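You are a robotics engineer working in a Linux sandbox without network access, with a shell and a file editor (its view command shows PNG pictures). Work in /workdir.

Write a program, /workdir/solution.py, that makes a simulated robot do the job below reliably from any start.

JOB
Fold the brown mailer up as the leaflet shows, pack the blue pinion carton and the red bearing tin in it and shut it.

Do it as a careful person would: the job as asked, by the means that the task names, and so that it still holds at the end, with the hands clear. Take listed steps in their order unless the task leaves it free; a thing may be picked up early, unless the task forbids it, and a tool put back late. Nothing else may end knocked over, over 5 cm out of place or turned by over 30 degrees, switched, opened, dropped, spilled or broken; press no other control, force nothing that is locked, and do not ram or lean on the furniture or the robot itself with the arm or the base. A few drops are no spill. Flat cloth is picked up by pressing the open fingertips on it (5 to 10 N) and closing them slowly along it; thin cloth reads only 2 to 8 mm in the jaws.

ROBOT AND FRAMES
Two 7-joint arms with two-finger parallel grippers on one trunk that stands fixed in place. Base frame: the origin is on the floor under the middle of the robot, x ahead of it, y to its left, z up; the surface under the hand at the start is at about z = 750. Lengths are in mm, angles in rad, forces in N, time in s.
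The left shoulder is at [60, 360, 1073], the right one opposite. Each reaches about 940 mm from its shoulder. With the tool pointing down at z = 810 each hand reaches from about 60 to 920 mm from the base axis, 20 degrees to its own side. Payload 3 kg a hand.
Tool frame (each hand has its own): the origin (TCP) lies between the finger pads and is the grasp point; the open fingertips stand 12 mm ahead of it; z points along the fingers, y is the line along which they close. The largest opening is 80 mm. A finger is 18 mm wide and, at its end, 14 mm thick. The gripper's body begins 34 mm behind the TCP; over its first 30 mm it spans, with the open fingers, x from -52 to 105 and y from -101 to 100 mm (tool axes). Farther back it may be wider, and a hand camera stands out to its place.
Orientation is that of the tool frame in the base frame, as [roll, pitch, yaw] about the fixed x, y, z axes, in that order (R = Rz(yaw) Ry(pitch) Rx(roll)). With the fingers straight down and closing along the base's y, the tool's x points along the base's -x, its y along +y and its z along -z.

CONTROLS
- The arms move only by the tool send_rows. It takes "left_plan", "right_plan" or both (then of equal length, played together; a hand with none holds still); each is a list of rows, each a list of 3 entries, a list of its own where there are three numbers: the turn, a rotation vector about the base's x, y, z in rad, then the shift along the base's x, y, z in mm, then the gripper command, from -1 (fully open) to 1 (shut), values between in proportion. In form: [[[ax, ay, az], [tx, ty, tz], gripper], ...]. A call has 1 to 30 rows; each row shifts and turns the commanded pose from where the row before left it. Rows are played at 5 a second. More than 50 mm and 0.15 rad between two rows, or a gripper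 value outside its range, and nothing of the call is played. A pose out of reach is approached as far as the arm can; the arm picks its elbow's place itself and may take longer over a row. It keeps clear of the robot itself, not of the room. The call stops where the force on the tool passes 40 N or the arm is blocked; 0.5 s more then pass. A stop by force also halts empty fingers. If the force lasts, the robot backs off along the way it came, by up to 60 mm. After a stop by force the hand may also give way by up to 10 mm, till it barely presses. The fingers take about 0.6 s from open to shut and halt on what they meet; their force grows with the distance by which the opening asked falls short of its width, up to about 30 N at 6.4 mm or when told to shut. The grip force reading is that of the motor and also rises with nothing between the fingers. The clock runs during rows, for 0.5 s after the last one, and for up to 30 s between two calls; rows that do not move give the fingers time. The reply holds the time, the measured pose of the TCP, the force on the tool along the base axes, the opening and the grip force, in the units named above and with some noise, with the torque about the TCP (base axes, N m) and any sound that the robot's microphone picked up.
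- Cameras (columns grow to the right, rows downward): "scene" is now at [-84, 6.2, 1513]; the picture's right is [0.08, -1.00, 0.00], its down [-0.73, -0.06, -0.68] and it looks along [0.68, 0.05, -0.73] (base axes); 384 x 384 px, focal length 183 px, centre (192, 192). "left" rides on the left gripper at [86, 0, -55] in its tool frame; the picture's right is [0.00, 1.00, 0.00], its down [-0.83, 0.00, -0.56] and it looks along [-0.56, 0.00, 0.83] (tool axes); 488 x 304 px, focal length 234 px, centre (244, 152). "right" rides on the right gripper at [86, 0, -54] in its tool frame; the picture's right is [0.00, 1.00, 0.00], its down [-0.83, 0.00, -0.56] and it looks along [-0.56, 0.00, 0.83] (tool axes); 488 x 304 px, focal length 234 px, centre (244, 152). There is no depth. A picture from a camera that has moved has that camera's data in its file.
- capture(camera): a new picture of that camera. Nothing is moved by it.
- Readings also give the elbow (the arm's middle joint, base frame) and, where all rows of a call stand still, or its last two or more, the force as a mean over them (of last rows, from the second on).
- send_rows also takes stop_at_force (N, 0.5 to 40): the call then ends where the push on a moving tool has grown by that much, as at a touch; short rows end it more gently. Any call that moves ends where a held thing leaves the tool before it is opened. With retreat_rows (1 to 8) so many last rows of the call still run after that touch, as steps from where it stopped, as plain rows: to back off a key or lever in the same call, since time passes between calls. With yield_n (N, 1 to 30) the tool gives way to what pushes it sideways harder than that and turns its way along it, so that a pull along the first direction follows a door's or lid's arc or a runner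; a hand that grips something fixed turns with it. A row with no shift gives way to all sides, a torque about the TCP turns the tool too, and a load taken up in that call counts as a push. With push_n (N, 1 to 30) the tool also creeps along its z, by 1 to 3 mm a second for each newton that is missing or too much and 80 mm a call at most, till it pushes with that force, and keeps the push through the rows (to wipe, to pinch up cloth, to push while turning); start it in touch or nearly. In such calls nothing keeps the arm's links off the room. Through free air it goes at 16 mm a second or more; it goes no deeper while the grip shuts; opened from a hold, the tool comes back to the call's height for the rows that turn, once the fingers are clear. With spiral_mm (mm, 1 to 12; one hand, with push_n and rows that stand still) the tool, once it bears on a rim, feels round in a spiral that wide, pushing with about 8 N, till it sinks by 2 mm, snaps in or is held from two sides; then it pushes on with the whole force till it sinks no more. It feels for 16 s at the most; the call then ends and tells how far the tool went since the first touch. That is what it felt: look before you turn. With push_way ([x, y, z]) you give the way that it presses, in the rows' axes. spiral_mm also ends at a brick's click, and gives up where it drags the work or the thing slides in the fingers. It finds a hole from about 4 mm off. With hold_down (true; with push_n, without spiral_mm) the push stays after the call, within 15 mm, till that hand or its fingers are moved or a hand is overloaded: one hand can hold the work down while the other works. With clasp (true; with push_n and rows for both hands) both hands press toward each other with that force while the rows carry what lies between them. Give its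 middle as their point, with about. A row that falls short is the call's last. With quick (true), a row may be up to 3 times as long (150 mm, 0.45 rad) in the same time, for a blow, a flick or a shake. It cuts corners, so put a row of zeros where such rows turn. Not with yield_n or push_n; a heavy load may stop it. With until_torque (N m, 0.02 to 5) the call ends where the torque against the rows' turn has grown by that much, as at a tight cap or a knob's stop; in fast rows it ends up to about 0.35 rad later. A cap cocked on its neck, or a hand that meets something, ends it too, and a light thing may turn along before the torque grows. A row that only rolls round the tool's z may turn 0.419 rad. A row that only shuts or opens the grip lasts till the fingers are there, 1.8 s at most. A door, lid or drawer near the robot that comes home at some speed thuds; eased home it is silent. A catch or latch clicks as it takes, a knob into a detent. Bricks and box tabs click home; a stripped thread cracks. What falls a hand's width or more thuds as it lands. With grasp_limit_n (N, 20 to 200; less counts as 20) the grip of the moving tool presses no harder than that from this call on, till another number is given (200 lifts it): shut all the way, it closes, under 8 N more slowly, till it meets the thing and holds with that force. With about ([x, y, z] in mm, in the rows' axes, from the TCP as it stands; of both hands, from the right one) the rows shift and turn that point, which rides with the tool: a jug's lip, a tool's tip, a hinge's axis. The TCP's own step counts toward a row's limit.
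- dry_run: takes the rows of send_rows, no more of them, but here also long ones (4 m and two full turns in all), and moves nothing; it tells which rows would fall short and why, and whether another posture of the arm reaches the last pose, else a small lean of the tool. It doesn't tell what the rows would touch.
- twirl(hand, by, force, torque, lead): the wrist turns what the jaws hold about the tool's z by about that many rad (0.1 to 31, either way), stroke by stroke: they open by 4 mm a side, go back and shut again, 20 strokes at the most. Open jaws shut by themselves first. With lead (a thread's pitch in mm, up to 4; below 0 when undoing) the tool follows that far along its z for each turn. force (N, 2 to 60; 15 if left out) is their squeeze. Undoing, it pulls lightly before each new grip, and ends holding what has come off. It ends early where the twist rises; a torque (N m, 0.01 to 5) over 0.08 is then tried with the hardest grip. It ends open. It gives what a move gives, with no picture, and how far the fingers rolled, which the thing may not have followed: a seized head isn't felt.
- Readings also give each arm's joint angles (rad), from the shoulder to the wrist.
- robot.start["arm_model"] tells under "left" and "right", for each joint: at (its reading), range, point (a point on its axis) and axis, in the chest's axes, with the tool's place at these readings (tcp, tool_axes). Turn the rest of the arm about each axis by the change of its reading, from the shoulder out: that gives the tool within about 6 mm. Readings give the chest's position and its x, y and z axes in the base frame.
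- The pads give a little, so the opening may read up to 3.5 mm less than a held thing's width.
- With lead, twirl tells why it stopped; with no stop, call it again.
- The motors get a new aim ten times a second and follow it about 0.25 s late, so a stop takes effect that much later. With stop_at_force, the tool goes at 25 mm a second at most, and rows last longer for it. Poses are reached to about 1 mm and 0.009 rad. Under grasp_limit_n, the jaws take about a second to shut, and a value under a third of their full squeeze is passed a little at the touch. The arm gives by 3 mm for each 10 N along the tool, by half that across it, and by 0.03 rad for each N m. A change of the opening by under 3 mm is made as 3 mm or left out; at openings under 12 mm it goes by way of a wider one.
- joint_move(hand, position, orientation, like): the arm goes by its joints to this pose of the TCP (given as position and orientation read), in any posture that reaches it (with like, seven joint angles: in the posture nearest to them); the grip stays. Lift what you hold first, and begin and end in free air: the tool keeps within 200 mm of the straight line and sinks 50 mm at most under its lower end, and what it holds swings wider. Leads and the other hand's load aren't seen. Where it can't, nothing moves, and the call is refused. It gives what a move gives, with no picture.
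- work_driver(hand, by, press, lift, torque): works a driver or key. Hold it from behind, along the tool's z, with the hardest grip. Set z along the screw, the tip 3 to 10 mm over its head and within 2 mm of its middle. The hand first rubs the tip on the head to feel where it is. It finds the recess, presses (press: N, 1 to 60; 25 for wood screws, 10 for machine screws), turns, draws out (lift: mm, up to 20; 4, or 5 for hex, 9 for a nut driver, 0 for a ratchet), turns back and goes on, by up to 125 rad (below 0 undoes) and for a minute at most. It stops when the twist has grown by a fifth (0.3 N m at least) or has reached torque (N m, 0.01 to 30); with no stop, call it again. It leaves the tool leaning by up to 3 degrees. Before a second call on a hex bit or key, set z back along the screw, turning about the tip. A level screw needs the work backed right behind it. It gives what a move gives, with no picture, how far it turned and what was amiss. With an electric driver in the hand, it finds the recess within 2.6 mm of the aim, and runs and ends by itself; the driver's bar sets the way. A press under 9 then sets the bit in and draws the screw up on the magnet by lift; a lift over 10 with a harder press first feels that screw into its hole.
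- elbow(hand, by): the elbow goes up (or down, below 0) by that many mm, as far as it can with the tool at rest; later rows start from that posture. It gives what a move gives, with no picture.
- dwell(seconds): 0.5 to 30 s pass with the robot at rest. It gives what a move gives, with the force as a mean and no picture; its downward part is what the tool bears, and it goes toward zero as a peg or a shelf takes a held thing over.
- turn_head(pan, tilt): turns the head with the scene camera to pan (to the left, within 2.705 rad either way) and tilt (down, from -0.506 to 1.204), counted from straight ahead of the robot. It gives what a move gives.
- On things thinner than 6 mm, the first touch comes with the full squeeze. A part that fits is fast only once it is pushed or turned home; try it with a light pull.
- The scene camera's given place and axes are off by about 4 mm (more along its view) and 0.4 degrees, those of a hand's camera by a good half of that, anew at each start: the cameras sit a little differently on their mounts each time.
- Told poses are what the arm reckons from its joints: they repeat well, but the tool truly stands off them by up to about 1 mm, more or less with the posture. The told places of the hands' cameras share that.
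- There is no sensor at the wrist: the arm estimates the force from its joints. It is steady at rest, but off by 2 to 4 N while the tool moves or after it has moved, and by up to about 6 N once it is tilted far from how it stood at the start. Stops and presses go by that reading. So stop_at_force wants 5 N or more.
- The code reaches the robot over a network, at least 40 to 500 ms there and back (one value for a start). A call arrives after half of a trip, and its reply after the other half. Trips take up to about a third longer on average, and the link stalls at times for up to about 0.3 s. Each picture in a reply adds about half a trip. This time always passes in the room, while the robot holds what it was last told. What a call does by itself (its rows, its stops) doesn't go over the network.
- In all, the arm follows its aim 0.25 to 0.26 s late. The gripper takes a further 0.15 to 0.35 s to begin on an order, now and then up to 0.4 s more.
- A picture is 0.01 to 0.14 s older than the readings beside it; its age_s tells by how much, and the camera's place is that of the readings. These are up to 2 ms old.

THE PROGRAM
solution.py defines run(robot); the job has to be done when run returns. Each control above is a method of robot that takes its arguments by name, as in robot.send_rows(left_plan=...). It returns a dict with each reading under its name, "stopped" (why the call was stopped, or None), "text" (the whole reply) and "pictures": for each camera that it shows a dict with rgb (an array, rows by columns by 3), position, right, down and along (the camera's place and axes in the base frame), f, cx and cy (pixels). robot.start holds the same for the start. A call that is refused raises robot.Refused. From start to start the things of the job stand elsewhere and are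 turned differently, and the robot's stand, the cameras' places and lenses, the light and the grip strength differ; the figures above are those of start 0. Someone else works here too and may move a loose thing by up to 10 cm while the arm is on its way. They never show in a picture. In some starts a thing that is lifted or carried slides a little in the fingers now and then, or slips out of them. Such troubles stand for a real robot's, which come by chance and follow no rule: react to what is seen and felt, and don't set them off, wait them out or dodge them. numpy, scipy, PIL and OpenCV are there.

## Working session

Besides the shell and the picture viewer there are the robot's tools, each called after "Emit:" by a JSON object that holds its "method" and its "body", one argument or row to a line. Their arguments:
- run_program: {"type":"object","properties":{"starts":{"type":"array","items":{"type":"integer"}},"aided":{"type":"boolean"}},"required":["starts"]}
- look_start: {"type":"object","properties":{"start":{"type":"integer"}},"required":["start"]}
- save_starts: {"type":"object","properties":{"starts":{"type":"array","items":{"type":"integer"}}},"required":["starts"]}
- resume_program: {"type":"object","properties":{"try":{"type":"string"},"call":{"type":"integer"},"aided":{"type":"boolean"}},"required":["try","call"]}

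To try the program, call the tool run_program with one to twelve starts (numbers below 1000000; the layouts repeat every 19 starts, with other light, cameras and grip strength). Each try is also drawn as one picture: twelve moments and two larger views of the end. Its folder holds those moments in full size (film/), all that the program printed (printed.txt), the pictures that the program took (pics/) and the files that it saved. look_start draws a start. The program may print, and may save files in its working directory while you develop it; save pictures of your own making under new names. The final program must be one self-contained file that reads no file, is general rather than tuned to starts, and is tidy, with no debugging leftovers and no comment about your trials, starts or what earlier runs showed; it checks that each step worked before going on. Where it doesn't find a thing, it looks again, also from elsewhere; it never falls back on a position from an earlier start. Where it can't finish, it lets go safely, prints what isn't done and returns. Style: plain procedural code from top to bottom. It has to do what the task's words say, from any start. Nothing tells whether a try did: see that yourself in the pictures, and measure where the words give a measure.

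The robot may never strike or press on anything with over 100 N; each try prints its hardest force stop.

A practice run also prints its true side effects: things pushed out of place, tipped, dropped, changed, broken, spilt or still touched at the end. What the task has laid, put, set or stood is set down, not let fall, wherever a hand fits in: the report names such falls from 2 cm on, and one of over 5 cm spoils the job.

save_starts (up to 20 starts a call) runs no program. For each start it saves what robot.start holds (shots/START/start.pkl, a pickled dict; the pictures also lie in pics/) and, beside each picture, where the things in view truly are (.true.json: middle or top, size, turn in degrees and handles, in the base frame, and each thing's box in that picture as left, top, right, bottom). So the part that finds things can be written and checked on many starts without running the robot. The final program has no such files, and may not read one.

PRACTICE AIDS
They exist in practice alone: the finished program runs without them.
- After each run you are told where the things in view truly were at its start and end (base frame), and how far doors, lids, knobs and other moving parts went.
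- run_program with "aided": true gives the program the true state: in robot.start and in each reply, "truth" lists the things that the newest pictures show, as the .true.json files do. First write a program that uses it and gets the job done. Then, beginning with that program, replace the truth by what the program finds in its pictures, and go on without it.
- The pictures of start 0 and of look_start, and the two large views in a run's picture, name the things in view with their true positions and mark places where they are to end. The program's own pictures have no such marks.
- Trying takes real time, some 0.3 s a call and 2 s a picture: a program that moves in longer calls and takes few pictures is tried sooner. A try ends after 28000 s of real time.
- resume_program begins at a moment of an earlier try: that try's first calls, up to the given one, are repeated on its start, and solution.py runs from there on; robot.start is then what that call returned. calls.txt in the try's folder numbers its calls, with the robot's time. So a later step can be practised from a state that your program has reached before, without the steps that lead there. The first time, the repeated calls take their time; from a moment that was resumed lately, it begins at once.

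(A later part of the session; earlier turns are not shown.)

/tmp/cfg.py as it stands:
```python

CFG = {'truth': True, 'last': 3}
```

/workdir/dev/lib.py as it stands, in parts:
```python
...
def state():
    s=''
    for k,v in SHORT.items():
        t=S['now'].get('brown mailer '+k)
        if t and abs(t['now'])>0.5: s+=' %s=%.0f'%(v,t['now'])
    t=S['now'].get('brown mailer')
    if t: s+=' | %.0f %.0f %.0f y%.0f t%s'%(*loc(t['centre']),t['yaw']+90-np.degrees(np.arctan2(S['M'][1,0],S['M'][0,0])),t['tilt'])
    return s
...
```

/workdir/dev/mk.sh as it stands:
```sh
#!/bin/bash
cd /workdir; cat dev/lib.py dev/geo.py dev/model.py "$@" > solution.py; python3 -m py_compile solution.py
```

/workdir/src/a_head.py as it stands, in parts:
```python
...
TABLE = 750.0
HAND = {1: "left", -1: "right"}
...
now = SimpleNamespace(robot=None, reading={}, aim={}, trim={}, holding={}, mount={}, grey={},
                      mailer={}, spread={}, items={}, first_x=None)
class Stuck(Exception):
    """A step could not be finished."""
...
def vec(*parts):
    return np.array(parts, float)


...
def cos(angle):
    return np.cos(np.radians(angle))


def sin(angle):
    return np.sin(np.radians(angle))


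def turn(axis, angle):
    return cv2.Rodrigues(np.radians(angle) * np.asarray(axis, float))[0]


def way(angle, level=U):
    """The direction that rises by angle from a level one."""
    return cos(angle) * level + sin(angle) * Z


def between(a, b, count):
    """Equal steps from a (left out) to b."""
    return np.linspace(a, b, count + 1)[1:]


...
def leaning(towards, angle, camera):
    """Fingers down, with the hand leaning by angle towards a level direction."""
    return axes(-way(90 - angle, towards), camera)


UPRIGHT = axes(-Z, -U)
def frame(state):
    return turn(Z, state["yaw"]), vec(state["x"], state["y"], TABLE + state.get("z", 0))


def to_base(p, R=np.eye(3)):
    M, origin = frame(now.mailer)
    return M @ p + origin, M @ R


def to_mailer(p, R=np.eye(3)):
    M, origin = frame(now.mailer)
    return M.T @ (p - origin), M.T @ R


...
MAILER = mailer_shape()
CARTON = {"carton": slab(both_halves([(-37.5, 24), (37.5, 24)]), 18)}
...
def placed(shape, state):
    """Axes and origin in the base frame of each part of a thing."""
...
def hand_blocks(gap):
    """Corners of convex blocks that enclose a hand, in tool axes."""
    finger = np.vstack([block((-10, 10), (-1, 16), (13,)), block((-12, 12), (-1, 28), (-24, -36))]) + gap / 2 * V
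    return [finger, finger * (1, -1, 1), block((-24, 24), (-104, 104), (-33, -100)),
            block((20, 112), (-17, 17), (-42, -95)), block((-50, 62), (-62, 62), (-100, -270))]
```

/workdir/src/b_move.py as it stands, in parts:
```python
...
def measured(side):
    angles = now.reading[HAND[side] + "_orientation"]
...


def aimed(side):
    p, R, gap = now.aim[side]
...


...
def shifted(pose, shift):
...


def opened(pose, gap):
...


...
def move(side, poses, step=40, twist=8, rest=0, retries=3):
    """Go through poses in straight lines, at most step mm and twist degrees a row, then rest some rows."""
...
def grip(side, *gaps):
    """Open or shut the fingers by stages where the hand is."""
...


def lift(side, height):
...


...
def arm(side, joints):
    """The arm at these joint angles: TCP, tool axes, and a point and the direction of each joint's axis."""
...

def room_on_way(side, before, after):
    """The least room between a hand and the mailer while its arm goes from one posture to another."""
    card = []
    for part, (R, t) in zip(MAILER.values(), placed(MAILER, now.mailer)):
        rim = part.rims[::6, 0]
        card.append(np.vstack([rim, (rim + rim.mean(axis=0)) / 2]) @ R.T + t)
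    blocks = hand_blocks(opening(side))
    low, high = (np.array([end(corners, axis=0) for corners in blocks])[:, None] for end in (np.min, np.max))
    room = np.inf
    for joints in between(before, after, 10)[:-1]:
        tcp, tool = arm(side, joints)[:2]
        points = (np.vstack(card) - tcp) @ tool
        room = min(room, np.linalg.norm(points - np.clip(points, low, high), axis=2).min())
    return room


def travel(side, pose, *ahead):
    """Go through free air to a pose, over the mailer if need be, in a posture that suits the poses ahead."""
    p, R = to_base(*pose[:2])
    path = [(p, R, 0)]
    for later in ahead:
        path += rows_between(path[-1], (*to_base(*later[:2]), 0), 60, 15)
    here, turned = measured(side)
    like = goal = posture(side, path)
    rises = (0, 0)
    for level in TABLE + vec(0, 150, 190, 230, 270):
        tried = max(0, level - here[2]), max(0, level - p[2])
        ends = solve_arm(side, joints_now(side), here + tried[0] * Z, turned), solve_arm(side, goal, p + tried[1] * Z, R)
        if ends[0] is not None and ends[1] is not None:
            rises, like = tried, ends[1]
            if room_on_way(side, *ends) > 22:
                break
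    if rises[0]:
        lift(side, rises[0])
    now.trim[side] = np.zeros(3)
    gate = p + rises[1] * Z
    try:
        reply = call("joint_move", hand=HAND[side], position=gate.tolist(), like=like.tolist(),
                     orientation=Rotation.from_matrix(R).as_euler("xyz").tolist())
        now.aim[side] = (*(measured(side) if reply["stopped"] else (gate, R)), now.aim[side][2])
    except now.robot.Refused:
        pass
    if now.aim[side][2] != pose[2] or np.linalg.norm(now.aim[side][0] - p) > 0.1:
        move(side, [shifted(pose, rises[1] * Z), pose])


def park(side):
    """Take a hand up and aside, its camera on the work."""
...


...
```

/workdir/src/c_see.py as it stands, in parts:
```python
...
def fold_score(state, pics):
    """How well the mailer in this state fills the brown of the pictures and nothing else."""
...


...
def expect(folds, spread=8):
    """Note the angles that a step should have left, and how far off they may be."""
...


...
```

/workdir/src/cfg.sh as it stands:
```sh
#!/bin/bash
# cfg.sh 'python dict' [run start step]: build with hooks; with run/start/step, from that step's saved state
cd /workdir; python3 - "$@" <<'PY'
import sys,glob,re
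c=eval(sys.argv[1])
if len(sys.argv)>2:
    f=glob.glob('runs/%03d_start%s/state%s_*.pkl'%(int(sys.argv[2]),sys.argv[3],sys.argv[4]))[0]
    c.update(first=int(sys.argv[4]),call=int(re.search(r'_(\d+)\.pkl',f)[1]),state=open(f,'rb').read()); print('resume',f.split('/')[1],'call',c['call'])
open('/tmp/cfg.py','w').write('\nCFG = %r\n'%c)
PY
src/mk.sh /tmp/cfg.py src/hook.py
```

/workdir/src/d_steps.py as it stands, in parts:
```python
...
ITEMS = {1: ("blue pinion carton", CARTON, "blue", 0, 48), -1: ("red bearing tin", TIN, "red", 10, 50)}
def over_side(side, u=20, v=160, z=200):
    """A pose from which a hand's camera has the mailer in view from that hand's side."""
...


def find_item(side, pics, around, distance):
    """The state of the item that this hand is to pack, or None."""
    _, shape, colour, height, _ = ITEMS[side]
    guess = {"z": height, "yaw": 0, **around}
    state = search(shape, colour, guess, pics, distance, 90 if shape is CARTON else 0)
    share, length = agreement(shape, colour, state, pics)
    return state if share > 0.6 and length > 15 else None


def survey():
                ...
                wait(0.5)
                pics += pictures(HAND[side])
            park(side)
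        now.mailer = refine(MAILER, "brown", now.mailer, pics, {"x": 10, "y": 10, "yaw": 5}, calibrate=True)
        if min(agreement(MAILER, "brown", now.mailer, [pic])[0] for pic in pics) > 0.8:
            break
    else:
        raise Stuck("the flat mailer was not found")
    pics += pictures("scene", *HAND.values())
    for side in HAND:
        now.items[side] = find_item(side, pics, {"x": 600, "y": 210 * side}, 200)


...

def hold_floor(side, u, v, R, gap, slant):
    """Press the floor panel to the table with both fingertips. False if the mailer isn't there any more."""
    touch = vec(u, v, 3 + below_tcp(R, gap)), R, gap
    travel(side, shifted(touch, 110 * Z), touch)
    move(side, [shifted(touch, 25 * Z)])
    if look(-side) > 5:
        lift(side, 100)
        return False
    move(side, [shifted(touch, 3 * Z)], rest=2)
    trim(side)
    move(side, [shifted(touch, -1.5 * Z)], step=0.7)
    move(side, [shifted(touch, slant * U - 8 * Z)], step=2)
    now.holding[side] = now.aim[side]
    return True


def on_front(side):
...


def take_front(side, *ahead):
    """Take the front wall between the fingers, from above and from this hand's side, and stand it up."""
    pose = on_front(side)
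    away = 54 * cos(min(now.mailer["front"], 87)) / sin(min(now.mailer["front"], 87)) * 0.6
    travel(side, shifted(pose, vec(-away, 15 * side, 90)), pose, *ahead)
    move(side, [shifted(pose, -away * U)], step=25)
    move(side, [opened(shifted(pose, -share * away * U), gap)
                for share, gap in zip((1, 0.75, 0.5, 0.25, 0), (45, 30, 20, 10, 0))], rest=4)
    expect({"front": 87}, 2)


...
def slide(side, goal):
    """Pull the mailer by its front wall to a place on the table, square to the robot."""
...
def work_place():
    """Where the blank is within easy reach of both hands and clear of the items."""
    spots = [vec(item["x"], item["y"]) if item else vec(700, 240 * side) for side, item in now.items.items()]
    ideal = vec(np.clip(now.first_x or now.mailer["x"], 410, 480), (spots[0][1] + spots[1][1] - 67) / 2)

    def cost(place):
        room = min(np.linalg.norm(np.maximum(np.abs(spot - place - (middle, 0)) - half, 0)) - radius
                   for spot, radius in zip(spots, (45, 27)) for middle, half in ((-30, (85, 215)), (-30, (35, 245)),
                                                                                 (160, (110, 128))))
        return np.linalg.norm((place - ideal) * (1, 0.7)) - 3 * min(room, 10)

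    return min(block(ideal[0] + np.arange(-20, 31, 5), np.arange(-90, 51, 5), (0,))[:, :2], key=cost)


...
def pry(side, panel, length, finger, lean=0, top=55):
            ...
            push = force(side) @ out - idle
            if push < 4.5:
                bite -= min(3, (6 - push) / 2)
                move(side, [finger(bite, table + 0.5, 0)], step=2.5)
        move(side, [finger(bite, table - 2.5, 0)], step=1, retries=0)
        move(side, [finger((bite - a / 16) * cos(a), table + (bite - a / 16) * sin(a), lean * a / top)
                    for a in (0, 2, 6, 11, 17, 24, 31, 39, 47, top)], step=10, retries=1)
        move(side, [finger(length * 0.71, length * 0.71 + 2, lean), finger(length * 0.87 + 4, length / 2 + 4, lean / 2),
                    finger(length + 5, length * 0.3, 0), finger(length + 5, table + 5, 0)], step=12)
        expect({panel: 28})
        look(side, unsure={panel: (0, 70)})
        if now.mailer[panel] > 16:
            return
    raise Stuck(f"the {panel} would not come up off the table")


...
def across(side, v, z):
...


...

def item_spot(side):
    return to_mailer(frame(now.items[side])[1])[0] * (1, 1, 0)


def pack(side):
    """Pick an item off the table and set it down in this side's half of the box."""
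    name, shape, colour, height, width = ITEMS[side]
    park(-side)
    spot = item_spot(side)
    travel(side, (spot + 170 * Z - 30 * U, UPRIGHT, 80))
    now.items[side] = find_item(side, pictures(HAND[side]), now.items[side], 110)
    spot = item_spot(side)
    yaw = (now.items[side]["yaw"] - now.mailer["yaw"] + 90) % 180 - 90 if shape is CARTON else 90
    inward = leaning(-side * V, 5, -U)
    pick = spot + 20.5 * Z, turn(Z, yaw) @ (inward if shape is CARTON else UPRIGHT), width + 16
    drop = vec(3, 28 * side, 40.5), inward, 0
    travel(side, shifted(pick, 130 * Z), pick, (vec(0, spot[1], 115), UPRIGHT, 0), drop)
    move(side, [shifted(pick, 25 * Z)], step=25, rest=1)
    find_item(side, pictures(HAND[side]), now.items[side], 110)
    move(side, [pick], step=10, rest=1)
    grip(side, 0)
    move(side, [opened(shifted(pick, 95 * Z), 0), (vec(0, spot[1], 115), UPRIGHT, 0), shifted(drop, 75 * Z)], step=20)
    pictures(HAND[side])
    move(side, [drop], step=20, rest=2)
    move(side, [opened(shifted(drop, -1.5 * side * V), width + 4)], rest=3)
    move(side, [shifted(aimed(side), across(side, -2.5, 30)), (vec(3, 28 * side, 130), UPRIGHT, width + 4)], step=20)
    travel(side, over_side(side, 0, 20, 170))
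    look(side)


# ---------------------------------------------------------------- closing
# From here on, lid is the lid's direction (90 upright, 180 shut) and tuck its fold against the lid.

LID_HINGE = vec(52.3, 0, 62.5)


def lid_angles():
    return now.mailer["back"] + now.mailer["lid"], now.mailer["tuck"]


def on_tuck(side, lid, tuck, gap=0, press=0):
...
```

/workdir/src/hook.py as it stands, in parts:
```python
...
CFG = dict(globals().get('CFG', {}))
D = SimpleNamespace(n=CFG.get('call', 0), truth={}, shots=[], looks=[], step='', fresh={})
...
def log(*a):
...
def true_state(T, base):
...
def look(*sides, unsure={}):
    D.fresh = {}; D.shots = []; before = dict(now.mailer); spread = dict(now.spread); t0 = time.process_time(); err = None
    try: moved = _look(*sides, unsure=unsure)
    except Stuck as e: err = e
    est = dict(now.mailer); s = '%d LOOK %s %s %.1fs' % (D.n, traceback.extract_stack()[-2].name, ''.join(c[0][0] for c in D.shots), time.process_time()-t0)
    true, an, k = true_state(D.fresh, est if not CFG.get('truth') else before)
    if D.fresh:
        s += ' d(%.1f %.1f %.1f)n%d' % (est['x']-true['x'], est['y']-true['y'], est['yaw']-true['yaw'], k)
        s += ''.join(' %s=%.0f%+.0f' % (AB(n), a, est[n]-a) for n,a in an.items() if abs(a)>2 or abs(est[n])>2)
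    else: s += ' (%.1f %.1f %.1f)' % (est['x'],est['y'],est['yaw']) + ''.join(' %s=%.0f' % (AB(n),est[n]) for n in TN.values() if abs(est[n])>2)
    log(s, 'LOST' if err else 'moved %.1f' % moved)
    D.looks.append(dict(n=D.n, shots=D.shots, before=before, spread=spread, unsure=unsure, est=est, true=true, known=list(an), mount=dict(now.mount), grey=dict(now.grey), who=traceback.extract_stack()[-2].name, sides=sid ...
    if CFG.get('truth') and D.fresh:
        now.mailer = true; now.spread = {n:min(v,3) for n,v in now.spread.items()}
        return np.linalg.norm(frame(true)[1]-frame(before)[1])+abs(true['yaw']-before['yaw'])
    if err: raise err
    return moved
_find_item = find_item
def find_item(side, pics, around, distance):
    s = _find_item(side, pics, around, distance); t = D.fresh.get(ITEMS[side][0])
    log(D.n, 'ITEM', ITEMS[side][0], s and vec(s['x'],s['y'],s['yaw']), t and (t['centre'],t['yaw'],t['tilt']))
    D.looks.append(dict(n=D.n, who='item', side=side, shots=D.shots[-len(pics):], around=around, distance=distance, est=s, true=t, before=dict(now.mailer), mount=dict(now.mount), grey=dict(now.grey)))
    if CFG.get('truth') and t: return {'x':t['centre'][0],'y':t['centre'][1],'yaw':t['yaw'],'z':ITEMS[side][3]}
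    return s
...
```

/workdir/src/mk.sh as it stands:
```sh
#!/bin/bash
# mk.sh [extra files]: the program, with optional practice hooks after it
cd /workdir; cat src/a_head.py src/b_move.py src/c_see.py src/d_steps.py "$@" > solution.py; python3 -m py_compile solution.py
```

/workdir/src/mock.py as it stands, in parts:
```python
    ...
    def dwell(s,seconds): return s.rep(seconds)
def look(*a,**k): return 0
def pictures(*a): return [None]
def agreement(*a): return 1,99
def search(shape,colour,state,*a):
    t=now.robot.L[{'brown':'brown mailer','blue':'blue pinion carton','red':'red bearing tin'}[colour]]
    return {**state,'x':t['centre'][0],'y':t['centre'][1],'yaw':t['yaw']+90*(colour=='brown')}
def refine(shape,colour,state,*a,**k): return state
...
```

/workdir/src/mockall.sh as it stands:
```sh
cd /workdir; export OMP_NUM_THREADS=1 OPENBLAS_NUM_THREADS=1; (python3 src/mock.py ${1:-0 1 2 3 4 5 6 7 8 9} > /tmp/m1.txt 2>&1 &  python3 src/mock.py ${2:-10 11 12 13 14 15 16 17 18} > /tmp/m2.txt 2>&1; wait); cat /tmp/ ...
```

View /tmp/v.png

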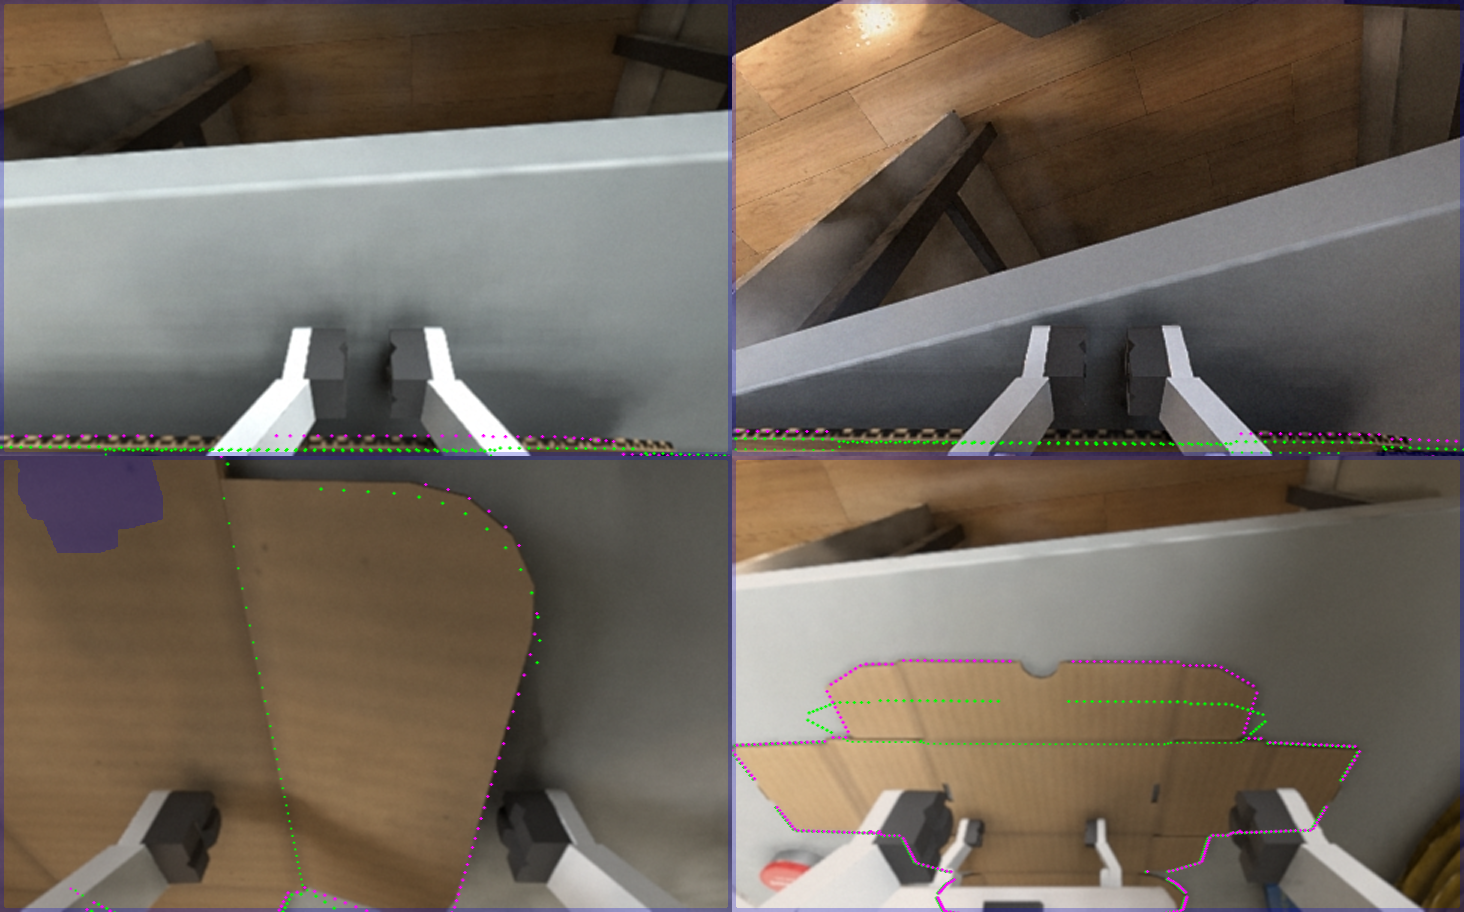

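```bash
cd /workdir; python3 - <<'PY'
s=open('src/c_see.py').read()
s+='''

def glance(side, panel, low, high):
    """Fit only one fold of the held mailer, to a close picture. Gives its angle."""
    pics = pictures(HAND[side])
    tries = [{**now.mailer, panel: angle} for angle in range(low, high + 1, 3)]
    best = max(tries, key=lambda state: fold_score(state, pics))
    now.mailer = refine(MAILER, "brown", best, pics, {panel: 4}, reaches=(7, 5, 3))
    return now.mailer[panel]
'''
open('src/c_see.py','w').write(s)

s=open('src/d_steps.py').read()
s=s.replace('''                    finger(length + 5, length * 0.3, 0), finger(length + 5, table + 5, 0)], step=12)
        expect({panel: 28})
        look(side, unsure={panel: (0, 70)})
        if now.mailer[panel] > 16:
            return
''','''                    finger(length + 6, length / 2, 0)], step=12, rest=1)
        raised = glance(side, panel, 0, 60)
        move(side, [finger(length + 5, table + 5, 0)], step=15)
        if raised > 16:
            return
''')
s=s.replace('''    pose = on_front(side)
    away = 54 * cos(min(now.mailer["front"], 87)) / sin(min(now.mailer["front"], 87)) * 0.6
    travel(side, shifted(pose, vec(-away, 15 * side, 90)), pose, *ahead)
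    move(''','''    pose = on_front(side)
    away = 54 * cos(min(now.mailer["front"], 87)) / sin(min(now.mailer["front"], 87)) * 0.6
    approach(side, shifted(pose, vec(-away, 15 * side, 90)), pose, *ahead)
    move(''')
s=s.replace('''def hold_floor(side,''','''def approach(side, pose, *ahead):
    """Travel to a pose by the mailer and look from there, again if the mailer has been moved meanwhile."""
    for _ in range(4):
        travel(side, pose, *ahead)
        if look(side) < 8:
            return
    raise Stuck("the mailer does not stay where it is")


def hold_floor(side,''')
a=s.index('def item_spot(side)'); b=s.index('# ---------------------------------------------------------------- closing')
s=s[:a]+'''def item_spot(side):
    """Where an item is in the mailer's frame, and whether that is inside the box."""
    spot = to_mailer(frame(now.items[side])[1])[0] * (1, 1, 0)
    return spot, abs(spot[0]) < 40 and abs(spot[1]) < 65


def seek_item(side):
    """Find an item in the box or on the table, from more and more places."""
    last = now.items[side] or {"x": 600, "y": 210 * side}
    park(-side)
    for x, y in ((470, 290 * side), (None, None), (last["x"], last["y"]), (650, 250 * side), (420, 150 * side)):
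        if x is None:
            if find_packed(side):
                return
            continue
        travel(side, (*to_mailer(vec(x, y, TABLE + 270), leaning(side * V, 0, side * V)), 80))
        found = find_item(side, pictures(HAND[side], HAND[-side], "scene"), last, 250)
        if found:
            now.items[side] = found
            return
    raise Stuck(f"the {ITEMS[side][0]} is not to be seen")


def find_packed(side):
    """Look straight down into the box: is the item in it?"""
    travel(side, over_side(side, 0, -16, 190))
    middle = {"x": now.mailer["x"], "y": now.mailer["y"], "z": ITEMS[side][3] + 3}
    found = find_item(side, pictures(HAND[side]), middle, 56)
    if found:
        now.items[side] = found
    return bool(found) and item_spot(side)[1]


def picking(side):
    """The pose that takes an item by its upper half; the carton across its width."""
    _, shape, _, _, width = ITEMS[side]
    if shape is CARTON:
        R = turn(Z, (now.items[side]["yaw"] - now.mailer["yaw"] + 90) % 180 - 90) @ leaning(-side * V, 5, -U)
    else:
        R = leaning(side * V, 0, side * V)
    return item_spot(side)[0] + 20.5 * Z, R, width + 16


def make_room(side):
    """Slide the box away from an item until the hand that takes it is clear of walls and wings."""
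    def room(shift):
        poses = [to_base(p + shift * side * V + rise * Z, R) for p, R, _ in [picking(side)] for rise in range(0, 150, 25)]
        return room_for_hand(poses, 70)

    shift = next((shift for shift in range(0, 200, 10) if room(shift) > 8), 200)
    if shift:
        slide(side, vec(now.mailer["x"], now.mailer["y"] - side * (shift + 10)))


def pick_up(side):
    """Come down on an item, looking again on the way, and take it. False if it isn't in the fingers."""
    width = ITEMS[side][4]
    travel(side, shifted(picking(side), 130 * Z), picking(side), (vec(0, 200 * side, 100), UPRIGHT, 0), dropping(side))
    for height, leeway in ((28, 12), (0, 5)):
        before, spot = now.items[side], item_spot(side)[0]
        now.items[side] = find_item(side, pictures(HAND[side]), before, 24) or before
        if now.items[side] is before or np.linalg.norm(item_spot(side)[0] - spot) > leeway:
            return False
        move(side, [shifted(picking(side), height * Z)], step=10 + height / 2, rest=2, retries=0)
    grip(side, 0)
    return abs(opening(side) - width + 1) < 4


def dropping(side):
    """As low in this side's half of the box as the hand can go."""
    return vec(3, 28 * side, 40.5), leaning(-side * V, 5, -U), 0


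def set_down(side):
    """Carry the held item into the box and let go of it there. False if it is lost on the way."""
    _, shape, _, height, width = ITEMS[side]
    start, drop = aimed(side), dropping(side)
    for poses in ([shifted(start, 30 * Z)], [shifted(start, 85 * Z)],
                  [(vec(0, start[0][1], 105), UPRIGHT, 0), shifted(drop, 62 * Z)]):
        move(side, poses, step=20, rest=1, retries=0)
        if opening(side) < width - 8:
            return False
    p = measured(side)[0]
    held = find_item(side, pictures(HAND[side]), {"x": p[0], "y": p[1], "z": p[2] - TABLE - 20.5 + height}, 24)
    if held:
        drop = shifted(drop, -U * np.clip((to_mailer(frame(held)[1])[0] - to_mailer(p)[0])[0], -20, 20))
    move(side, [shifted(drop, 62 * Z), drop], step=15, rest=2, retries=0)
    move(side, [opened(shifted(aimed(side), -1.5 * side * V), width + 4)], rest=3)
    move(side, [shifted(aimed(side), across(side, -2.5, 30)), (vec(3, 28 * side, 130), UPRIGHT, width + 4)], step=20)
    return True


def pack(side):
    """Pick an item off the table and set it down in this side's half of the box."""
    for _ in range(6):
        seek_item(side)
        look(1, -1)
        if item_spot(side)[1]:
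            return
        make_room(side)
        if pick_up(side) and set_down(side) and find_packed(side):
            return
        grip(side, 80)
        lift(side, max(0, 150 - aimed(side)[0][2]))
    raise Stuck(f"the {ITEMS[side][0]} could not be put into the box")


'''+s[b:]
s=s.replace('''    pics += pictures("scene", *HAND.values())
    for side in HAND:
        now.items[side] = find_item(side, pics, {"x": 600, "y": 210 * side}, 200)
''','')
s=s.replace('''    spots = [vec(item["x"], item["y"]) if item else vec(700, 240 * side) for side, item in now.items.items()]
''','''    pics = pictures("scene", *HAND.values())
    now.items = {side: find_item(side, pics, {"x": 600, "y": 210 * side}, 200) for side in HAND}
    spots = [vec(item["x"], item["y"]) if item else vec(700, 240 * side) for side, item in now.items.items()]
''')
s=s.replace('''    guess = {"z": height, "yaw": 0, **around}
''','''    guess = {"z": height, **around, "yaw": 0}
''')
s=s.replace('''    last = now.items[side] or {"x": 600, "y": 210 * side}
''','''    last = {"x": 600, "y": 210 * side, **(now.items[side] or {}), "z": ITEMS[side][3]}
''')
open('src/d_steps.py','w').write(s)

s=open('src/b_move.py').read()
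a=s.index('def room_on_way'); b=s.index('def travel(')
s=s[:a]+'''def room_for_hand(poses, gap):
    """The least room between the mailer and a hand in these poses of the base frame."""
    card = []
    for part, (R, t) in zip(MAILER.values(), placed(MAILER, now.mailer)):
        rim = part.rims[::2, 0]
        card.append(np.vstack([rim, (rim + rim.mean(axis=0)) / 2]) @ R.T + t)
    low, high = (np.array([end(corners, axis=0) for corners in hand_blocks(gap)])[:, None] for end in (np.min, np.max))
    points = np.vstack([(np.vstack(card) - p) @ R for p, R in poses])
    return np.linalg.norm(points - np.clip(points, low, high), axis=2).min()


'''+s[b:]
s=s.replace("if room_on_way(side, *ends) > 22:","if room_for_hand([arm(side, joints)[:2] for joints in between(*ends, 10)[:-1]], opening(side)) > 22:")
open('src/b_move.py','w').write(s)

s=open('src/hook.py').read()
s=s.replace('''est=est, true=true, known''','''est=est, true=dict(true), known''')
s=s.replace('''    if CFG.get('truth') and D.fresh:
        now.mailer = true;''','''    bad = err or (k>=3 and max(abs(est[c]-true[c]) for c in 'xy')>3.5) or abs(est['yaw']-true['yaw'])>2 or any(abs(est[n]-a)>9 for n,a in an.items())
    if CFG.get('guard') and bad: log('   OVERRIDE')
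    if D.fresh and (CFG.get('truth') or CFG.get('guard') and bad):
        now.mailer = true;''')
s=s.replace('''_find_item = find_item''','''_glance = glance
def glance(side, panel, low, high):
    D.fresh = {}; D.shots = []; before = dict(now.mailer); a = _glance(side, panel, low, high); true, an, k = true_state(D.fresh, now.mailer)
    log(D.n, 'GLANCE', panel, '%.0f' % a, an.get(panel))
    D.looks.append(dict(n=D.n, shots=D.shots, before=before, panel=panel, est=dict(now.mailer), true=dict(true), known=list(an), mount=dict(now.mount), grey=dict(now.grey), who='glance'))
    if CFG.get('guard') and panel in an and abs(a-an[panel])>9: log('   OVERRIDE'); a = now.mailer[panel] = an[panel]
    return a
_find_item = find_item''')
s=s.replace("true, an, k = true_state(D.fresh, est if not CFG.get('truth') else before)","true, an, k = true_state(D.fresh, before if CFG.get('truth') or err else est)")
s=s.replace("    if CFG.get('truth') and t: return","    if (CFG.get('truth') or CFG.get('guard') and not s and distance!=56) and t: log('   OVERRIDE'); return")
open('src/hook.py','w').write(s)
s=open('src/mock.py').read()
s=s.replace("def look(*a,**k): return 0","""def look(*a,**k): return 0
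def glance(side,panel,*a): now.mailer[panel]=25; return 25
def find_packed(side): travel(side, over_side(side, 0, -16, 190)); return True
_op=opening
def opening(side): return _op(side) if _op(side)>1 else 48""")
s=s.replace("    return {**state,'x':t['centre'][0]","    if state.get('z',0)>30: return state\n    return {**state,'x':t['centre'][0]")
open('src/mock.py','w').write(s)
PY
src/mockall.sh "0 4 5" "1 8 15"
```

```text
0 at 410 -60 fold_front:arms=24 park:arms=36 approach:rJdev=-92 fold_ear:rj4=1 raise_side:wall=19 approach:lJdev=-81 seek_item:lJdev=-87 take_tuck:rJdev=-73 let_tuck:rj4=3
4 at 456 -35 fold_front:arms=37 pry:shirt=-2 raise_side:shirt=-5 roll_side:shirt=-1 raise_side:arms=41 roll_side:arms=32 pick_up:shirt=-8
5 at 434 0 fold_front:arms=20 pry:arms=47 park:arms=20 raise_side:wall=35 roll_side:lJdev=-77 raise_side:arms=34 roll_side:arms=34
1 at 480 10 hold_floor:arms=44 fold_front:arms=7 pry:arms=29 park:arms=23 raise_side:arms=38 roll_side:arms=36
8 at 480 -15 roll_side:arms=48 pick_up:shirt=-22 let_tuck:wall=-23 fold_wing:lJdev=-73 fold_wing:wall=2
15 at 480 50 fold_front:arms=18 pry:arms=45 park:arms=37 raise_side:arms=42 roll_side:arms=40 pick_up:shirt=2 fold_wing:rJdev=-81 fold_wing:wall=27
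```

```bash
cd /workdir; src/cfg.sh "{'guard':True}"
cat > dev/sum.sh <<'EOF'
#!/bin/bash
# sum.sh RUN 'pattern' starts...
cd /workdir; r=$(printf %03d $1); p="$2"; shift 2
for d in ${@:-$(ls -d runs/${r}_start* | sed 's/.*start//')}; do echo "--- $d"; grep -E "$p" runs/${r}_start$d/log.txt | cut -c1-${W:-200}; done
EOF
chmod +x dev/sum.sh
```

```text
(no output)
```

Emit:
{"method": "run_program", "body": {
  "starts": [5,0,1,4],
  "aided": true
}}

```text
start 5: the program ran to its end; ended at 989 s after 442 calls; force stops 2, the hardest at 40 N; side effects: none; picture: runs/041_start5/film.png
truly, at the start (base frame, mm): brown mailer middle [434.0, -8.0, 751.0], turned -94.0 degrees; blue pinion carton middle [538.0, 269.0, 759.0], turned 21.0 degrees; brown mailer inside top [438.0, -8.0, 753.0], turned -94.0 degrees; red bearing tin middle [535.0, -203.0, 758.0], turned -56.0 degrees; brown mailer left inner wall middle [447.0, 172.0, 751.0], turned to -0.0 degrees (shut 90.0, open 0.0); brown mailer left wall top middle [444.0, 140.0, 751.0], turned to -0.0 degrees (shut 90.0, open 0.0); brown mailer left back ear middle [521.0, 89.0, 751.0], turned to 0.0 degrees (shut 90.0, open 0.0); brown mailer left outer wall middle [442.0, 106.0, 751.0], turned to -0.0 degrees (shut 90.0, open 0.0); brown mailer left lid wing middle [603.0, 75.0, 751.0], turned to 0.0 degrees (shut 90.0, open 0.0); brown mailer right lid wing middle [589.0, -113.0, 751.0], turned to 0.0 degrees (shut 90.0, open 0.0); parts scale middle [665.0, -500.0, 759.0], turned -90.0 degrees; yellow club t-shirt middle [511.0, 462.0, 802.0], its own corners (two of the hem, then the upper outer ends) [[631.0, 483.0, 805.0], [628.0, 418.0, 800.0], [541.0, 391.0, 801.0], [545.0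, 534.0, 803.0]], the middle of its top edge [636.0, 462.0, 799.0], 27% lying open; brown mailer right back ear middle [507.0, -116.0, 751.0], turned to 0.0 degrees (shut 90.0, open 0.0); brown mailer right inner wall middle [421.0, -188.0, 751.0], turned to -0.0 degrees (shut 90.0, open 0.0); brown mailer left front ear middle [361.0, 100.0, 751.0], turned to -0.0 degrees (shut 90.0, open 0.0); folded yellow club t-shirt middle [531.0, 469.0, 781.0], turned -89.0 degrees
truly, at the end (base frame, mm): brown mailer right wall top middle [426.0, -83.0, 812.0], turned to 91.7 degrees (shut 90.0, open 0.0); brown mailer left wall top middle [426.0, 77.0, 813.0], turned to 83.7 degrees (shut 90.0, open 0.0); brown mailer right lid wing middle [427.0, -75.0, 788.0], turned to 89.6 degrees (shut 90.0, open 0.0); brown mailer right outer wall middle [426.0, -87.0, 782.0], turned to 89.6 degrees (shut 90.0, open 0.0); brown mailer left outer wall middle [426.0, 80.0, 782.0], turned to 89.6 degrees (shut 90.0, open 0.0); brown mailer left lid wing middle [428.0, 68.0, 788.0], turned to 91.4 degrees (shut 90.0, open 0.0); brown mailer right inner wall middle [426.0, -79.0, 783.0], turned to 87.6 degrees (shut 90.0, open 0.0); brown mailer left inner wall middle [426.0, 73.0, 784.0], turned to 95.6 degrees (shut 90.0, open 0.0); brown mailer lid middle [426.0, -3.0, 810.0], turned to 91.5 degrees (shut 90.0, open 0.0); brown mailer back wall middle [477.0, -3.0, 782.0], turned to 91.2 degrees (shut 90.0, open 0.0); brown mailer front wall middle [374.0, -3.0, 782.0], turned to 89.2 degrees (shut 90.0, open 0.0); instruction sheet middle [385.0, -400.0, 750.0], its own corners [[273.0, -337.0, 750.0], [288.0, -485.0, 750.0], [497.0, -463.0, 750.0], [482.0, -316.0, 750.0]], 100%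 lying open; yellow club t-shirt middle [511.0, 462.0, 802.0], its own corners (two of the hem, then the upper outer ends) [[631.0, 483.0, 805.0], [628.0, 418.0, 800.0], [541.0, 391.0, 801.0], [545.0, 534.0, 803.0]], the middle of its top edge [636.0, 462.0, 799.0], 27% lying open; folded yellow club t-shirt middle [529.0, 461.0, 760.0], turned -91.0 degrees; parts scale middle [665.0, -500.0, 759.0], turned -90.0 degrees
truly, parts that move: brown mailer left inner wall turns from 90 (shut) to 0 (open) degrees: -0 at the start, -0 to 154.2 on the way, 95.6 at the end; brown mailer left wall top turns from 90 (shut) to 0 (open) degrees: -0 at the start, -0 to 88.1 on the way, 83.7 at the end; brown mailer left back ear turns from 90 (shut) to 0 (open) degrees: 0 at the start, 0 to 156.8 on the way, 89.5 at the end; brown mailer left outer wall turns from 90 (shut) to 0 (open) degrees: -0 at the start, -0 to 90.5 on the way, 89.6 at the end; brown mailer left lid wing turns from 90 (shut) to 0 (open) degrees: 0 at the start, -1.2 to 157.6 on the way, 91.4 at the end; brown mailer right lid wing turns from 90 (shut) to 0 (open) degrees: 0 at the start, -5 to 154.7 on the way, 89.6 at the end; brown mailer right back ear turns from 90 (shut) to 0 (open) degrees: 0 at the start, 0 to 154.7 on the way, 89.5 at the end; brown mailer right inner wall turns from 90 (shut) to 0 (open) degrees: -0 at the start, -0 to 154.3 on the way, 87.6 at the end
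The mailer is folded, packed and shut.

start 0: the program ran to its end; ended at 350 s after 226 calls; force stops 1, the hardest at 40 N; side effects: none; picture: runs/041_start0/film.png
truly, at the start (base frame, mm): brown mailer middle [379.0, -49.0, 751.0], turned -110.0 degrees; blue pinion carton middle [514.0, 220.0, 759.0], turned 17.0 degrees; brown mailer inside top [383.0, -50.0, 753.0], turned -110.0 degrees; red bearing tin middle [555.0, -276.0, 758.0], turned -87.0 degrees; yellow club t-shirt middle [511.0, 412.0, 802.0], its own corners (two of the hem, then the upper outer ends) [[631.0, 433.0, 805.0], [628.0, 368.0, 800.0], [541.0, 341.0, 801.0], [545.0, 484.0, 803.0]], the middle of its top edge [636.0, 412.0, 799.0], 27% lying open; desk lamp middle [846.0, -425.0, 978.0], turned -78.0 degrees; folded yellow club t-shirt middle [531.0, 419.0, 781.0], turned -89.0 degrees; brown mailer right lid wing middle [499.0, -193.0, 751.0], turned to 0.0 degrees (shut 90.0, open 0.0); brown mailer left inner wall middle [441.0, 121.0, 751.0], turned to -0.0 degrees (shut 90.0, open 0.0); parts scale middle [665.0, -550.0, 759.0], turned -90.0 degrees; folded yellow club t-shirt middle [529.0, 411.0, 760.0], turned -91.0 degrees; brown mailer tuck flap middle [604.0, -130.0, 751.0], turned to -0.0 degrees (shut 90.0, open 0.0); brown mailer left lid wing middle [564.0, -16.0, 751.0], turned to 0.0 degrees (shut 90.0, open 0.0); brown mailer left back ear middle [490.0, 20.0, 751.0], turned to 0.0 degrees (shut 90.0, open 0.0); mailer leaflet middle [945.0, 105.0, 883.0], turned -91.0 degrees; parts scale tare button middle [579.0, -605.0, 769.0], slid to -0.0 (shut 0.0, open 2.0)
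truly, at the end (base frame, mm): brown mailer middle [386.0, -144.0, 752.0], turned -71.0 degrees; blue pinion carton middle [514.0, 220.0, 759.0], turned 17.0 degrees; brown mailer inside top [389.0, -143.0, 753.0], turned -71.0 degrees; brown mailer front wall middle [329.0, -163.0, 781.0], turned to 74.9 degrees (shut 90.0, open 0.0); brown mailer left front ear middle [296.0, -66.0, 780.0], turned to 0.4 degrees (shut 90.0, open 0.0); brown mailer left lid wing middle [477.0, -12.0, 817.0], turned to -0.2 degrees (shut 90.0, open 0.0); brown mailer right front ear middle [377.0, -233.0, 785.0], turned to 85.8 degrees (shut 90.0, open 0.0); brown mailer back wall middle [448.0, -122.0, 778.0], turned to 60.7 degrees (shut 90.0, open 0.0); brown mailer lid middle [508.0, -102.0, 817.0], turned to -46.0 degrees (shut 90.0, open 0.0); brown mailer right back ear middle [455.0, -205.0, 788.0], turned to 88.5 degrees (shut 90.0, open 0.0); brown mailer left back ear middle [414.0, -26.0, 777.0], turned to 1.4 degrees (shut 90.0, open 0.0); brown mailer left outer wall middle [348.0, -36.0, 752.0], turned to 0.0 degrees (shut 90.0, open 0.0); brown mailer right lid wing middle [539.0, -191.0, 817.0], turned to -1.5 degrees (shut 90.0, open 0.0); brown mailer left wall top middle [337.0, -4.0, 752.0], turned to -0.0 degrees (shut 90.0, open 0.0); brown mailer right outer wall middle [423.0, -252.0, 752.0], turned to 0.0 degrees (shut 90.0, open 0.0); brown mailer tuck flap middle [574.0, -79.0, 846.0], turned to 21.3 degrees (shut 90.0, open 0.0)
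truly, parts that move: brown mailer right lid wing turns from 90 (shut) to 0 (open) degrees: 0 at the start, -1.5 to 0.1 on the way, -1.5 at the end; brown mailer left inner wall turns from 90 (shut) to 0 (open) degrees: -0 at the start, -0 to -0 on the way, -0 at the end; brown mailer tuck flap turns from 90 (shut) to 0 (open) degrees: -0 at the start, -6 to 98 on the way, 21.3 at the end; brown mailer left lid wing turns from 90 (shut) to 0 (open) degrees: 0 at the start, -0.3 to 0.3 on the way, -0.2 at the end; brown mailer left back ear turns from 90 (shut) to 0 (open) degrees: 0 at the start, 0 to 1.4 on the way, 1.4 at the end; parts scale tare button slides from 0 (shut) to 2 (open) mm: -0 at the start, -0 to -0 on the way, -0 at the end; brown mailer right back ear turns from 90 (shut) to 0 (open) degrees: 0 at the start, -0.1 to 156.2 on the way, 88.5 at the end; brown mailer right inner wall turns from 90 (shut) to 0 (open) degrees: -0 at the start, -0 to -0 on the way, -0 at the end
Stopped: the left ears do not stay in. Not done: turning the ears in, rolling the left side wall, rolling the right side wall, packing the pinion carton, packing the bearing tin, folding the lid's flaps, shutting the lid.

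start 1: the program ran to its end; ended at 865 s after 464 calls; force stops 0; side effects: none; picture: runs/041_start1/film.png
truly, at the start (base frame, mm): brown mailer middle [529.0, 60.0, 751.0], turned -96.0 degrees; blue pinion carton middle [690.0, 264.0, 759.0], turned 13.0 degrees; brown mailer inside top [533.0, 60.0, 753.0], turned -96.0 degrees; red bearing tin middle [605.0, -180.0, 758.0], turned -111.0 degrees; yellow club t-shirt middle [611.0, 462.0, 802.0], its own corners (two of the hem, then the upper outer ends) [[731.0, 483.0, 805.0], [728.0, 418.0, 800.0], [641.0, 391.0, 801.0], [645.0, 534.0, 803.0]], the middle of its top edge [736.0, 462.0, 799.0], 27% lying open; brown mailer left inner wall middle [550.0, 240.0, 751.0], turned to -0.0 degrees (shut 90.0, open 0.0); brown mailer left wall top middle [546.0, 207.0, 751.0], turned to -0.0 degrees (shut 90.0, open 0.0); folded yellow club t-shirt middle [629.0, 461.0, 760.0], turned -91.0 degrees; brown mailer left outer wall middle [542.0, 174.0, 751.0], turned to -0.0 degrees (shut 90.0, open 0.0); brown mailer right inner wall middle [509.0, -119.0, 751.0], turned to -0.0 degrees (shut 90.0, open 0.0); brown mailer left front ear middle [461.0, 171.0, 751.0], turned to -0.0 degrees (shut 90.0, open 0.0); brown mailer right wall top middle [513.0, -87.0, 751.0], turned to -0.0 degrees (shut 90.0, open 0.0); brown mailer left back ear middle [621.0, 153.0, 751.0], turned to 0.0 degrees (shut 90.0, open 0.0); brown mailer right outer wall middle [517.0, -53.0, 751.0], turned to -0.0 degrees (shut 90.0, open 0.0); brown mailer right back ear middle [598.0, -51.0, 751.0], turned to 0.0 degrees (shut 90.0, open 0.0); instruction sheet middle [485.0, -400.0, 750.0], its own corners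 [[373.0, -337.0, 750.0], [388.0, -485.0, 750.0], [597.0, -463.0, 750.0], [582.0, -316.0, 750.0]], 100% lying open
truly, at the end (base frame, mm): brown mailer right wall top middle [479.0, -70.0, 813.0], turned to 88.1 degrees (shut 90.0, open 0.0); brown mailer left wall top middle [474.0, 90.0, 813.0], turned to 89.1 degrees (shut 90.0, open 0.0); brown mailer right lid wing middle [477.0, -63.0, 797.0], turned to 88.8 degrees (shut 90.0, open 0.0); brown mailer left lid wing middle [472.0, 82.0, 797.0], turned to 88.9 degrees (shut 90.0, open 0.0); brown mailer right outer wall middle [479.0, -74.0, 782.0], turned to 89.5 degrees (shut 90.0, open 0.0); brown mailer left outer wall middle [474.0, 93.0, 782.0], turned to 89.5 degrees (shut 90.0, open 0.0); brown mailer lid middle [477.0, 10.0, 819.0], turned to 81.0 degrees (shut 90.0, open 0.0); brown mailer tuck flap middle [428.0, 8.0, 799.0], turned to 97.6 degrees (shut 90.0, open 0.0); brown mailer back wall middle [527.0, 12.0, 782.0], turned to 91.2 degrees (shut 90.0, open 0.0); brown mailer front wall middle [425.0, 8.0, 782.0], turned to 89.5 degrees (shut 90.0, open 0.0); instruction sheet middle [485.0, -400.0, 750.0], its own corners [[373.0, -337.0, 750.0], [388.0, -485.0, 750.0], [597.0, -463.0, 750.0], [582.0, -316.0, 750.0]], 100% lying open; yellow club t-shirt middle [611.0, 462.0, 802.0], its own corners (two of the hem, then the upper outer ends) [[731.0, 483.0, 805.0], [728.0, 418.0, 800.0], [641.0, 391.0, 801.0], [645.0, 534.0, 803.0]], the middle of its top edge [736.0, 462.0, 799.0], 27% lying open; folded yellow club t-shirt middle [631.0, 469.0, 781.0], turned -89.0 degrees; folded yellow club t-shirt middle [629.0, 461.0, 760.0], turned -91.0 degrees
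truly, parts that move: brown mailer left inner wall turns from 90 (shut) to 0 (open) degrees: -0 at the start, -0 to 154.2 on the way, 90.2 at the end; brown mailer left wall top turns from 90 (shut) to 0 (open) degrees: -0 at the start, -1.6 to 92.7 on the way, 89.1 at the end; brown mailer left outer wall turns from 90 (shut) to 0 (open) degrees: -0 at the start, -0.1 to 90.5 on the way, 89.5 at the end; brown mailer right inner wall turns from 90 (shut) to 0 (open) degrees: -0 at the start, -0 to 154.3 on the way, 91.2 at the end; brown mailer left front ear turns from 90 (shut) to 0 (open) degrees: -0 at the start, -0 to 149.5 on the way, 89.4 at the end; brown mailer right wall top turns from 90 (shut) to 0 (open) degrees: -0 at the start, -0.1 to 89.4 on the way, 88.1 at the end; brown mailer left back ear turns from 90 (shut) to 0 (open) degrees: 0 at the start, 0 to 156.7 on the way, 89.5 at the end; brown mailer right outer wall turns from 90 (shut) to 0 (open) degrees: -0 at the start, -0 to 90.5 on the way, 89.5 at the end
Stopped: the lid does not stay shut. Not done: shutting the lid.

start 4: the program ran to its end; ended at 864 s after 475 calls; force stops 0; side effects: none; picture: runs/041_start4/film.png
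truly, at the start (base frame, mm): brown mailer middle [456.0, 66.0, 751.0], turned -81.0 degrees; blue pinion carton middle [540.0, 242.0, 759.0], turned 0.0 degrees; brown mailer inside top [460.0, 67.0, 753.0], turned -81.0 degrees; red bearing tin middle [564.0, -249.0, 758.0], turned -122.0 degrees; yellow club t-shirt middle [511.0, 412.0, 802.0], its own corners (two of the hem, then the upper outer ends) [[631.0, 433.0, 805.0], [628.0, 368.0, 800.0], [541.0, 341.0, 801.0], [545.0, 484.0, 803.0]], the middle of its top edge [636.0, 412.0, 799.0], 27% lying open; folded yellow club t-shirt middle [529.0, 411.0, 760.0], turned -91.0 degrees; brown mailer left lid wing middle [603.0, 184.0, 751.0], turned to 0.0 degrees (shut 90.0, open 0.0); brown mailer left back ear middle [521.0, 180.0, 751.0], turned to 0.0 degrees (shut 90.0, open 0.0); brown mailer left inner wall middle [429.0, 245.0, 751.0], turned to -0.0 degrees (shut 90.0, open 0.0); brown mailer left outer wall middle [439.0, 179.0, 751.0], turned to -0.0 degrees (shut 90.0, open 0.0); brown mailer lid middle [617.0, 90.0, 751.0], turned to -0.0 degrees (shut 90.0, open 0.0); brown mailer back wall middle [538.0, 78.0, 751.0], turned to -0.0 degrees (shut 90.0, open 0.0); brown mailer tuck flap middle [693.0, 102.0, 751.0], turned to -0.0 degrees (shut 90.0, open 0.0); brown mailer right inner wall middle [483.0, -113.0, 751.0], turned to -0.0 degrees (shut 90.0, open 0.0); brown mailer right wall top middle [478.0, -80.0, 751.0], turned to -0.0 degrees (shut 90.0, open 0.0); brown mailer left front ear middle [361.0, 155.0, 751.0], turned to -0.0 degrees (shut 90.0, open 0.0)
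truly, at the end (base frame, mm): brown mailer right wall top middle [457.0, -127.0, 812.0], turned to 91.8 degrees (shut 90.0, open 0.0); brown mailer left wall top middle [453.0, 33.0, 813.0], turned to 83.7 degrees (shut 90.0, open 0.0); brown mailer right lid wing middle [458.0, -119.0, 788.0], turned to 89.6 degrees (shut 90.0, open 0.0); brown mailer right outer wall middle [457.0, -130.0, 782.0], turned to 89.6 degrees (shut 90.0, open 0.0); brown mailer left lid wing middle [455.0, 25.0, 788.0], turned to 89.1 degrees (shut 90.0, open 0.0); brown mailer left outer wall middle [453.0, 37.0, 782.0], turned to 89.6 degrees (shut 90.0, open 0.0); brown mailer left inner wall middle [453.0, 29.0, 784.0], turned to 95.5 degrees (shut 90.0, open 0.0); brown mailer right inner wall middle [457.0, -123.0, 783.0], turned to 87.5 degrees (shut 90.0, open 0.0); brown mailer lid middle [455.0, -47.0, 810.0], turned to 91.5 degrees (shut 90.0, open 0.0); brown mailer back wall middle [506.0, -46.0, 782.0], turned to 91.1 degrees (shut 90.0, open 0.0); brown mailer front wall middle [403.0, -48.0, 782.0], turned to 89.3 degrees (shut 90.0, open 0.0); instruction sheet middle [385.0, -450.0, 750.0], its own corners [[273.0, -387.0, 750.0], [288.0, -535.0, 750.0], [497.0, -513.0, 750.0], [482.0, -366.0, 750.0]], 100% lying open; yellow club t-shirt middle [511.0, 412.0, 802.0], its own corners (two of the hem, then the upper outer ends) [[631.0, 433.0, 805.0], [628.0, 368.0, 800.0], [541.0, 341.0, 801.0], [545.0, 484.0, 803.0]], the middle of its top edge [636.0, 412.0, 799.0], 27% lying open; folded yellow club t-shirt middle [529.0, 411.0, 760.0], turned -91.0 degrees; mailer leaflet middle [877.0, 100.0, 883.0], turned -90.0 degrees; parts scale middle [665.0, -550.0, 759.0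], turned -90.0 degrees
truly, parts that move: brown mailer left lid wing turns from 90 (shut) to 0 (open) degrees: 0 at the start, -1.2 to 156.1 on the way, 89.1 at the end; brown mailer left back ear turns from 90 (shut) to 0 (open) degrees: 0 at the start, 0 to 158.4 on the way, 89.5 at the end; brown mailer left inner wall turns from 90 (shut) to 0 (open) degrees: -0 at the start, -0 to 154.3 on the way, 95.5 at the end; brown mailer left outer wall turns from 90 (shut) to 0 (open) degrees: -0 at the start, -0 to 90.5 on the way, 89.6 at the end; brown mailer lid turns from 90 (shut) to 0 (open) degrees: -0 at the start, -83.3 to 91.5 on the way, 91.5 at the end; brown mailer back wall turns from 90 (shut) to 0 (open) degrees: -0 at the start, -0 to 131.2 on the way, 91.1 at the end; brown mailer tuck flap turns from 90 (shut) to 0 (open) degrees: -0 at the start, -6.2 to 111.5 on the way, 88.1 at the end; brown mailer right inner wall turns from 90 (shut) to 0 (open) degrees: -0 at the start, -0 to 154.2 on the way, 87.5 at the end
The mailer is folded, packed and shut.
```

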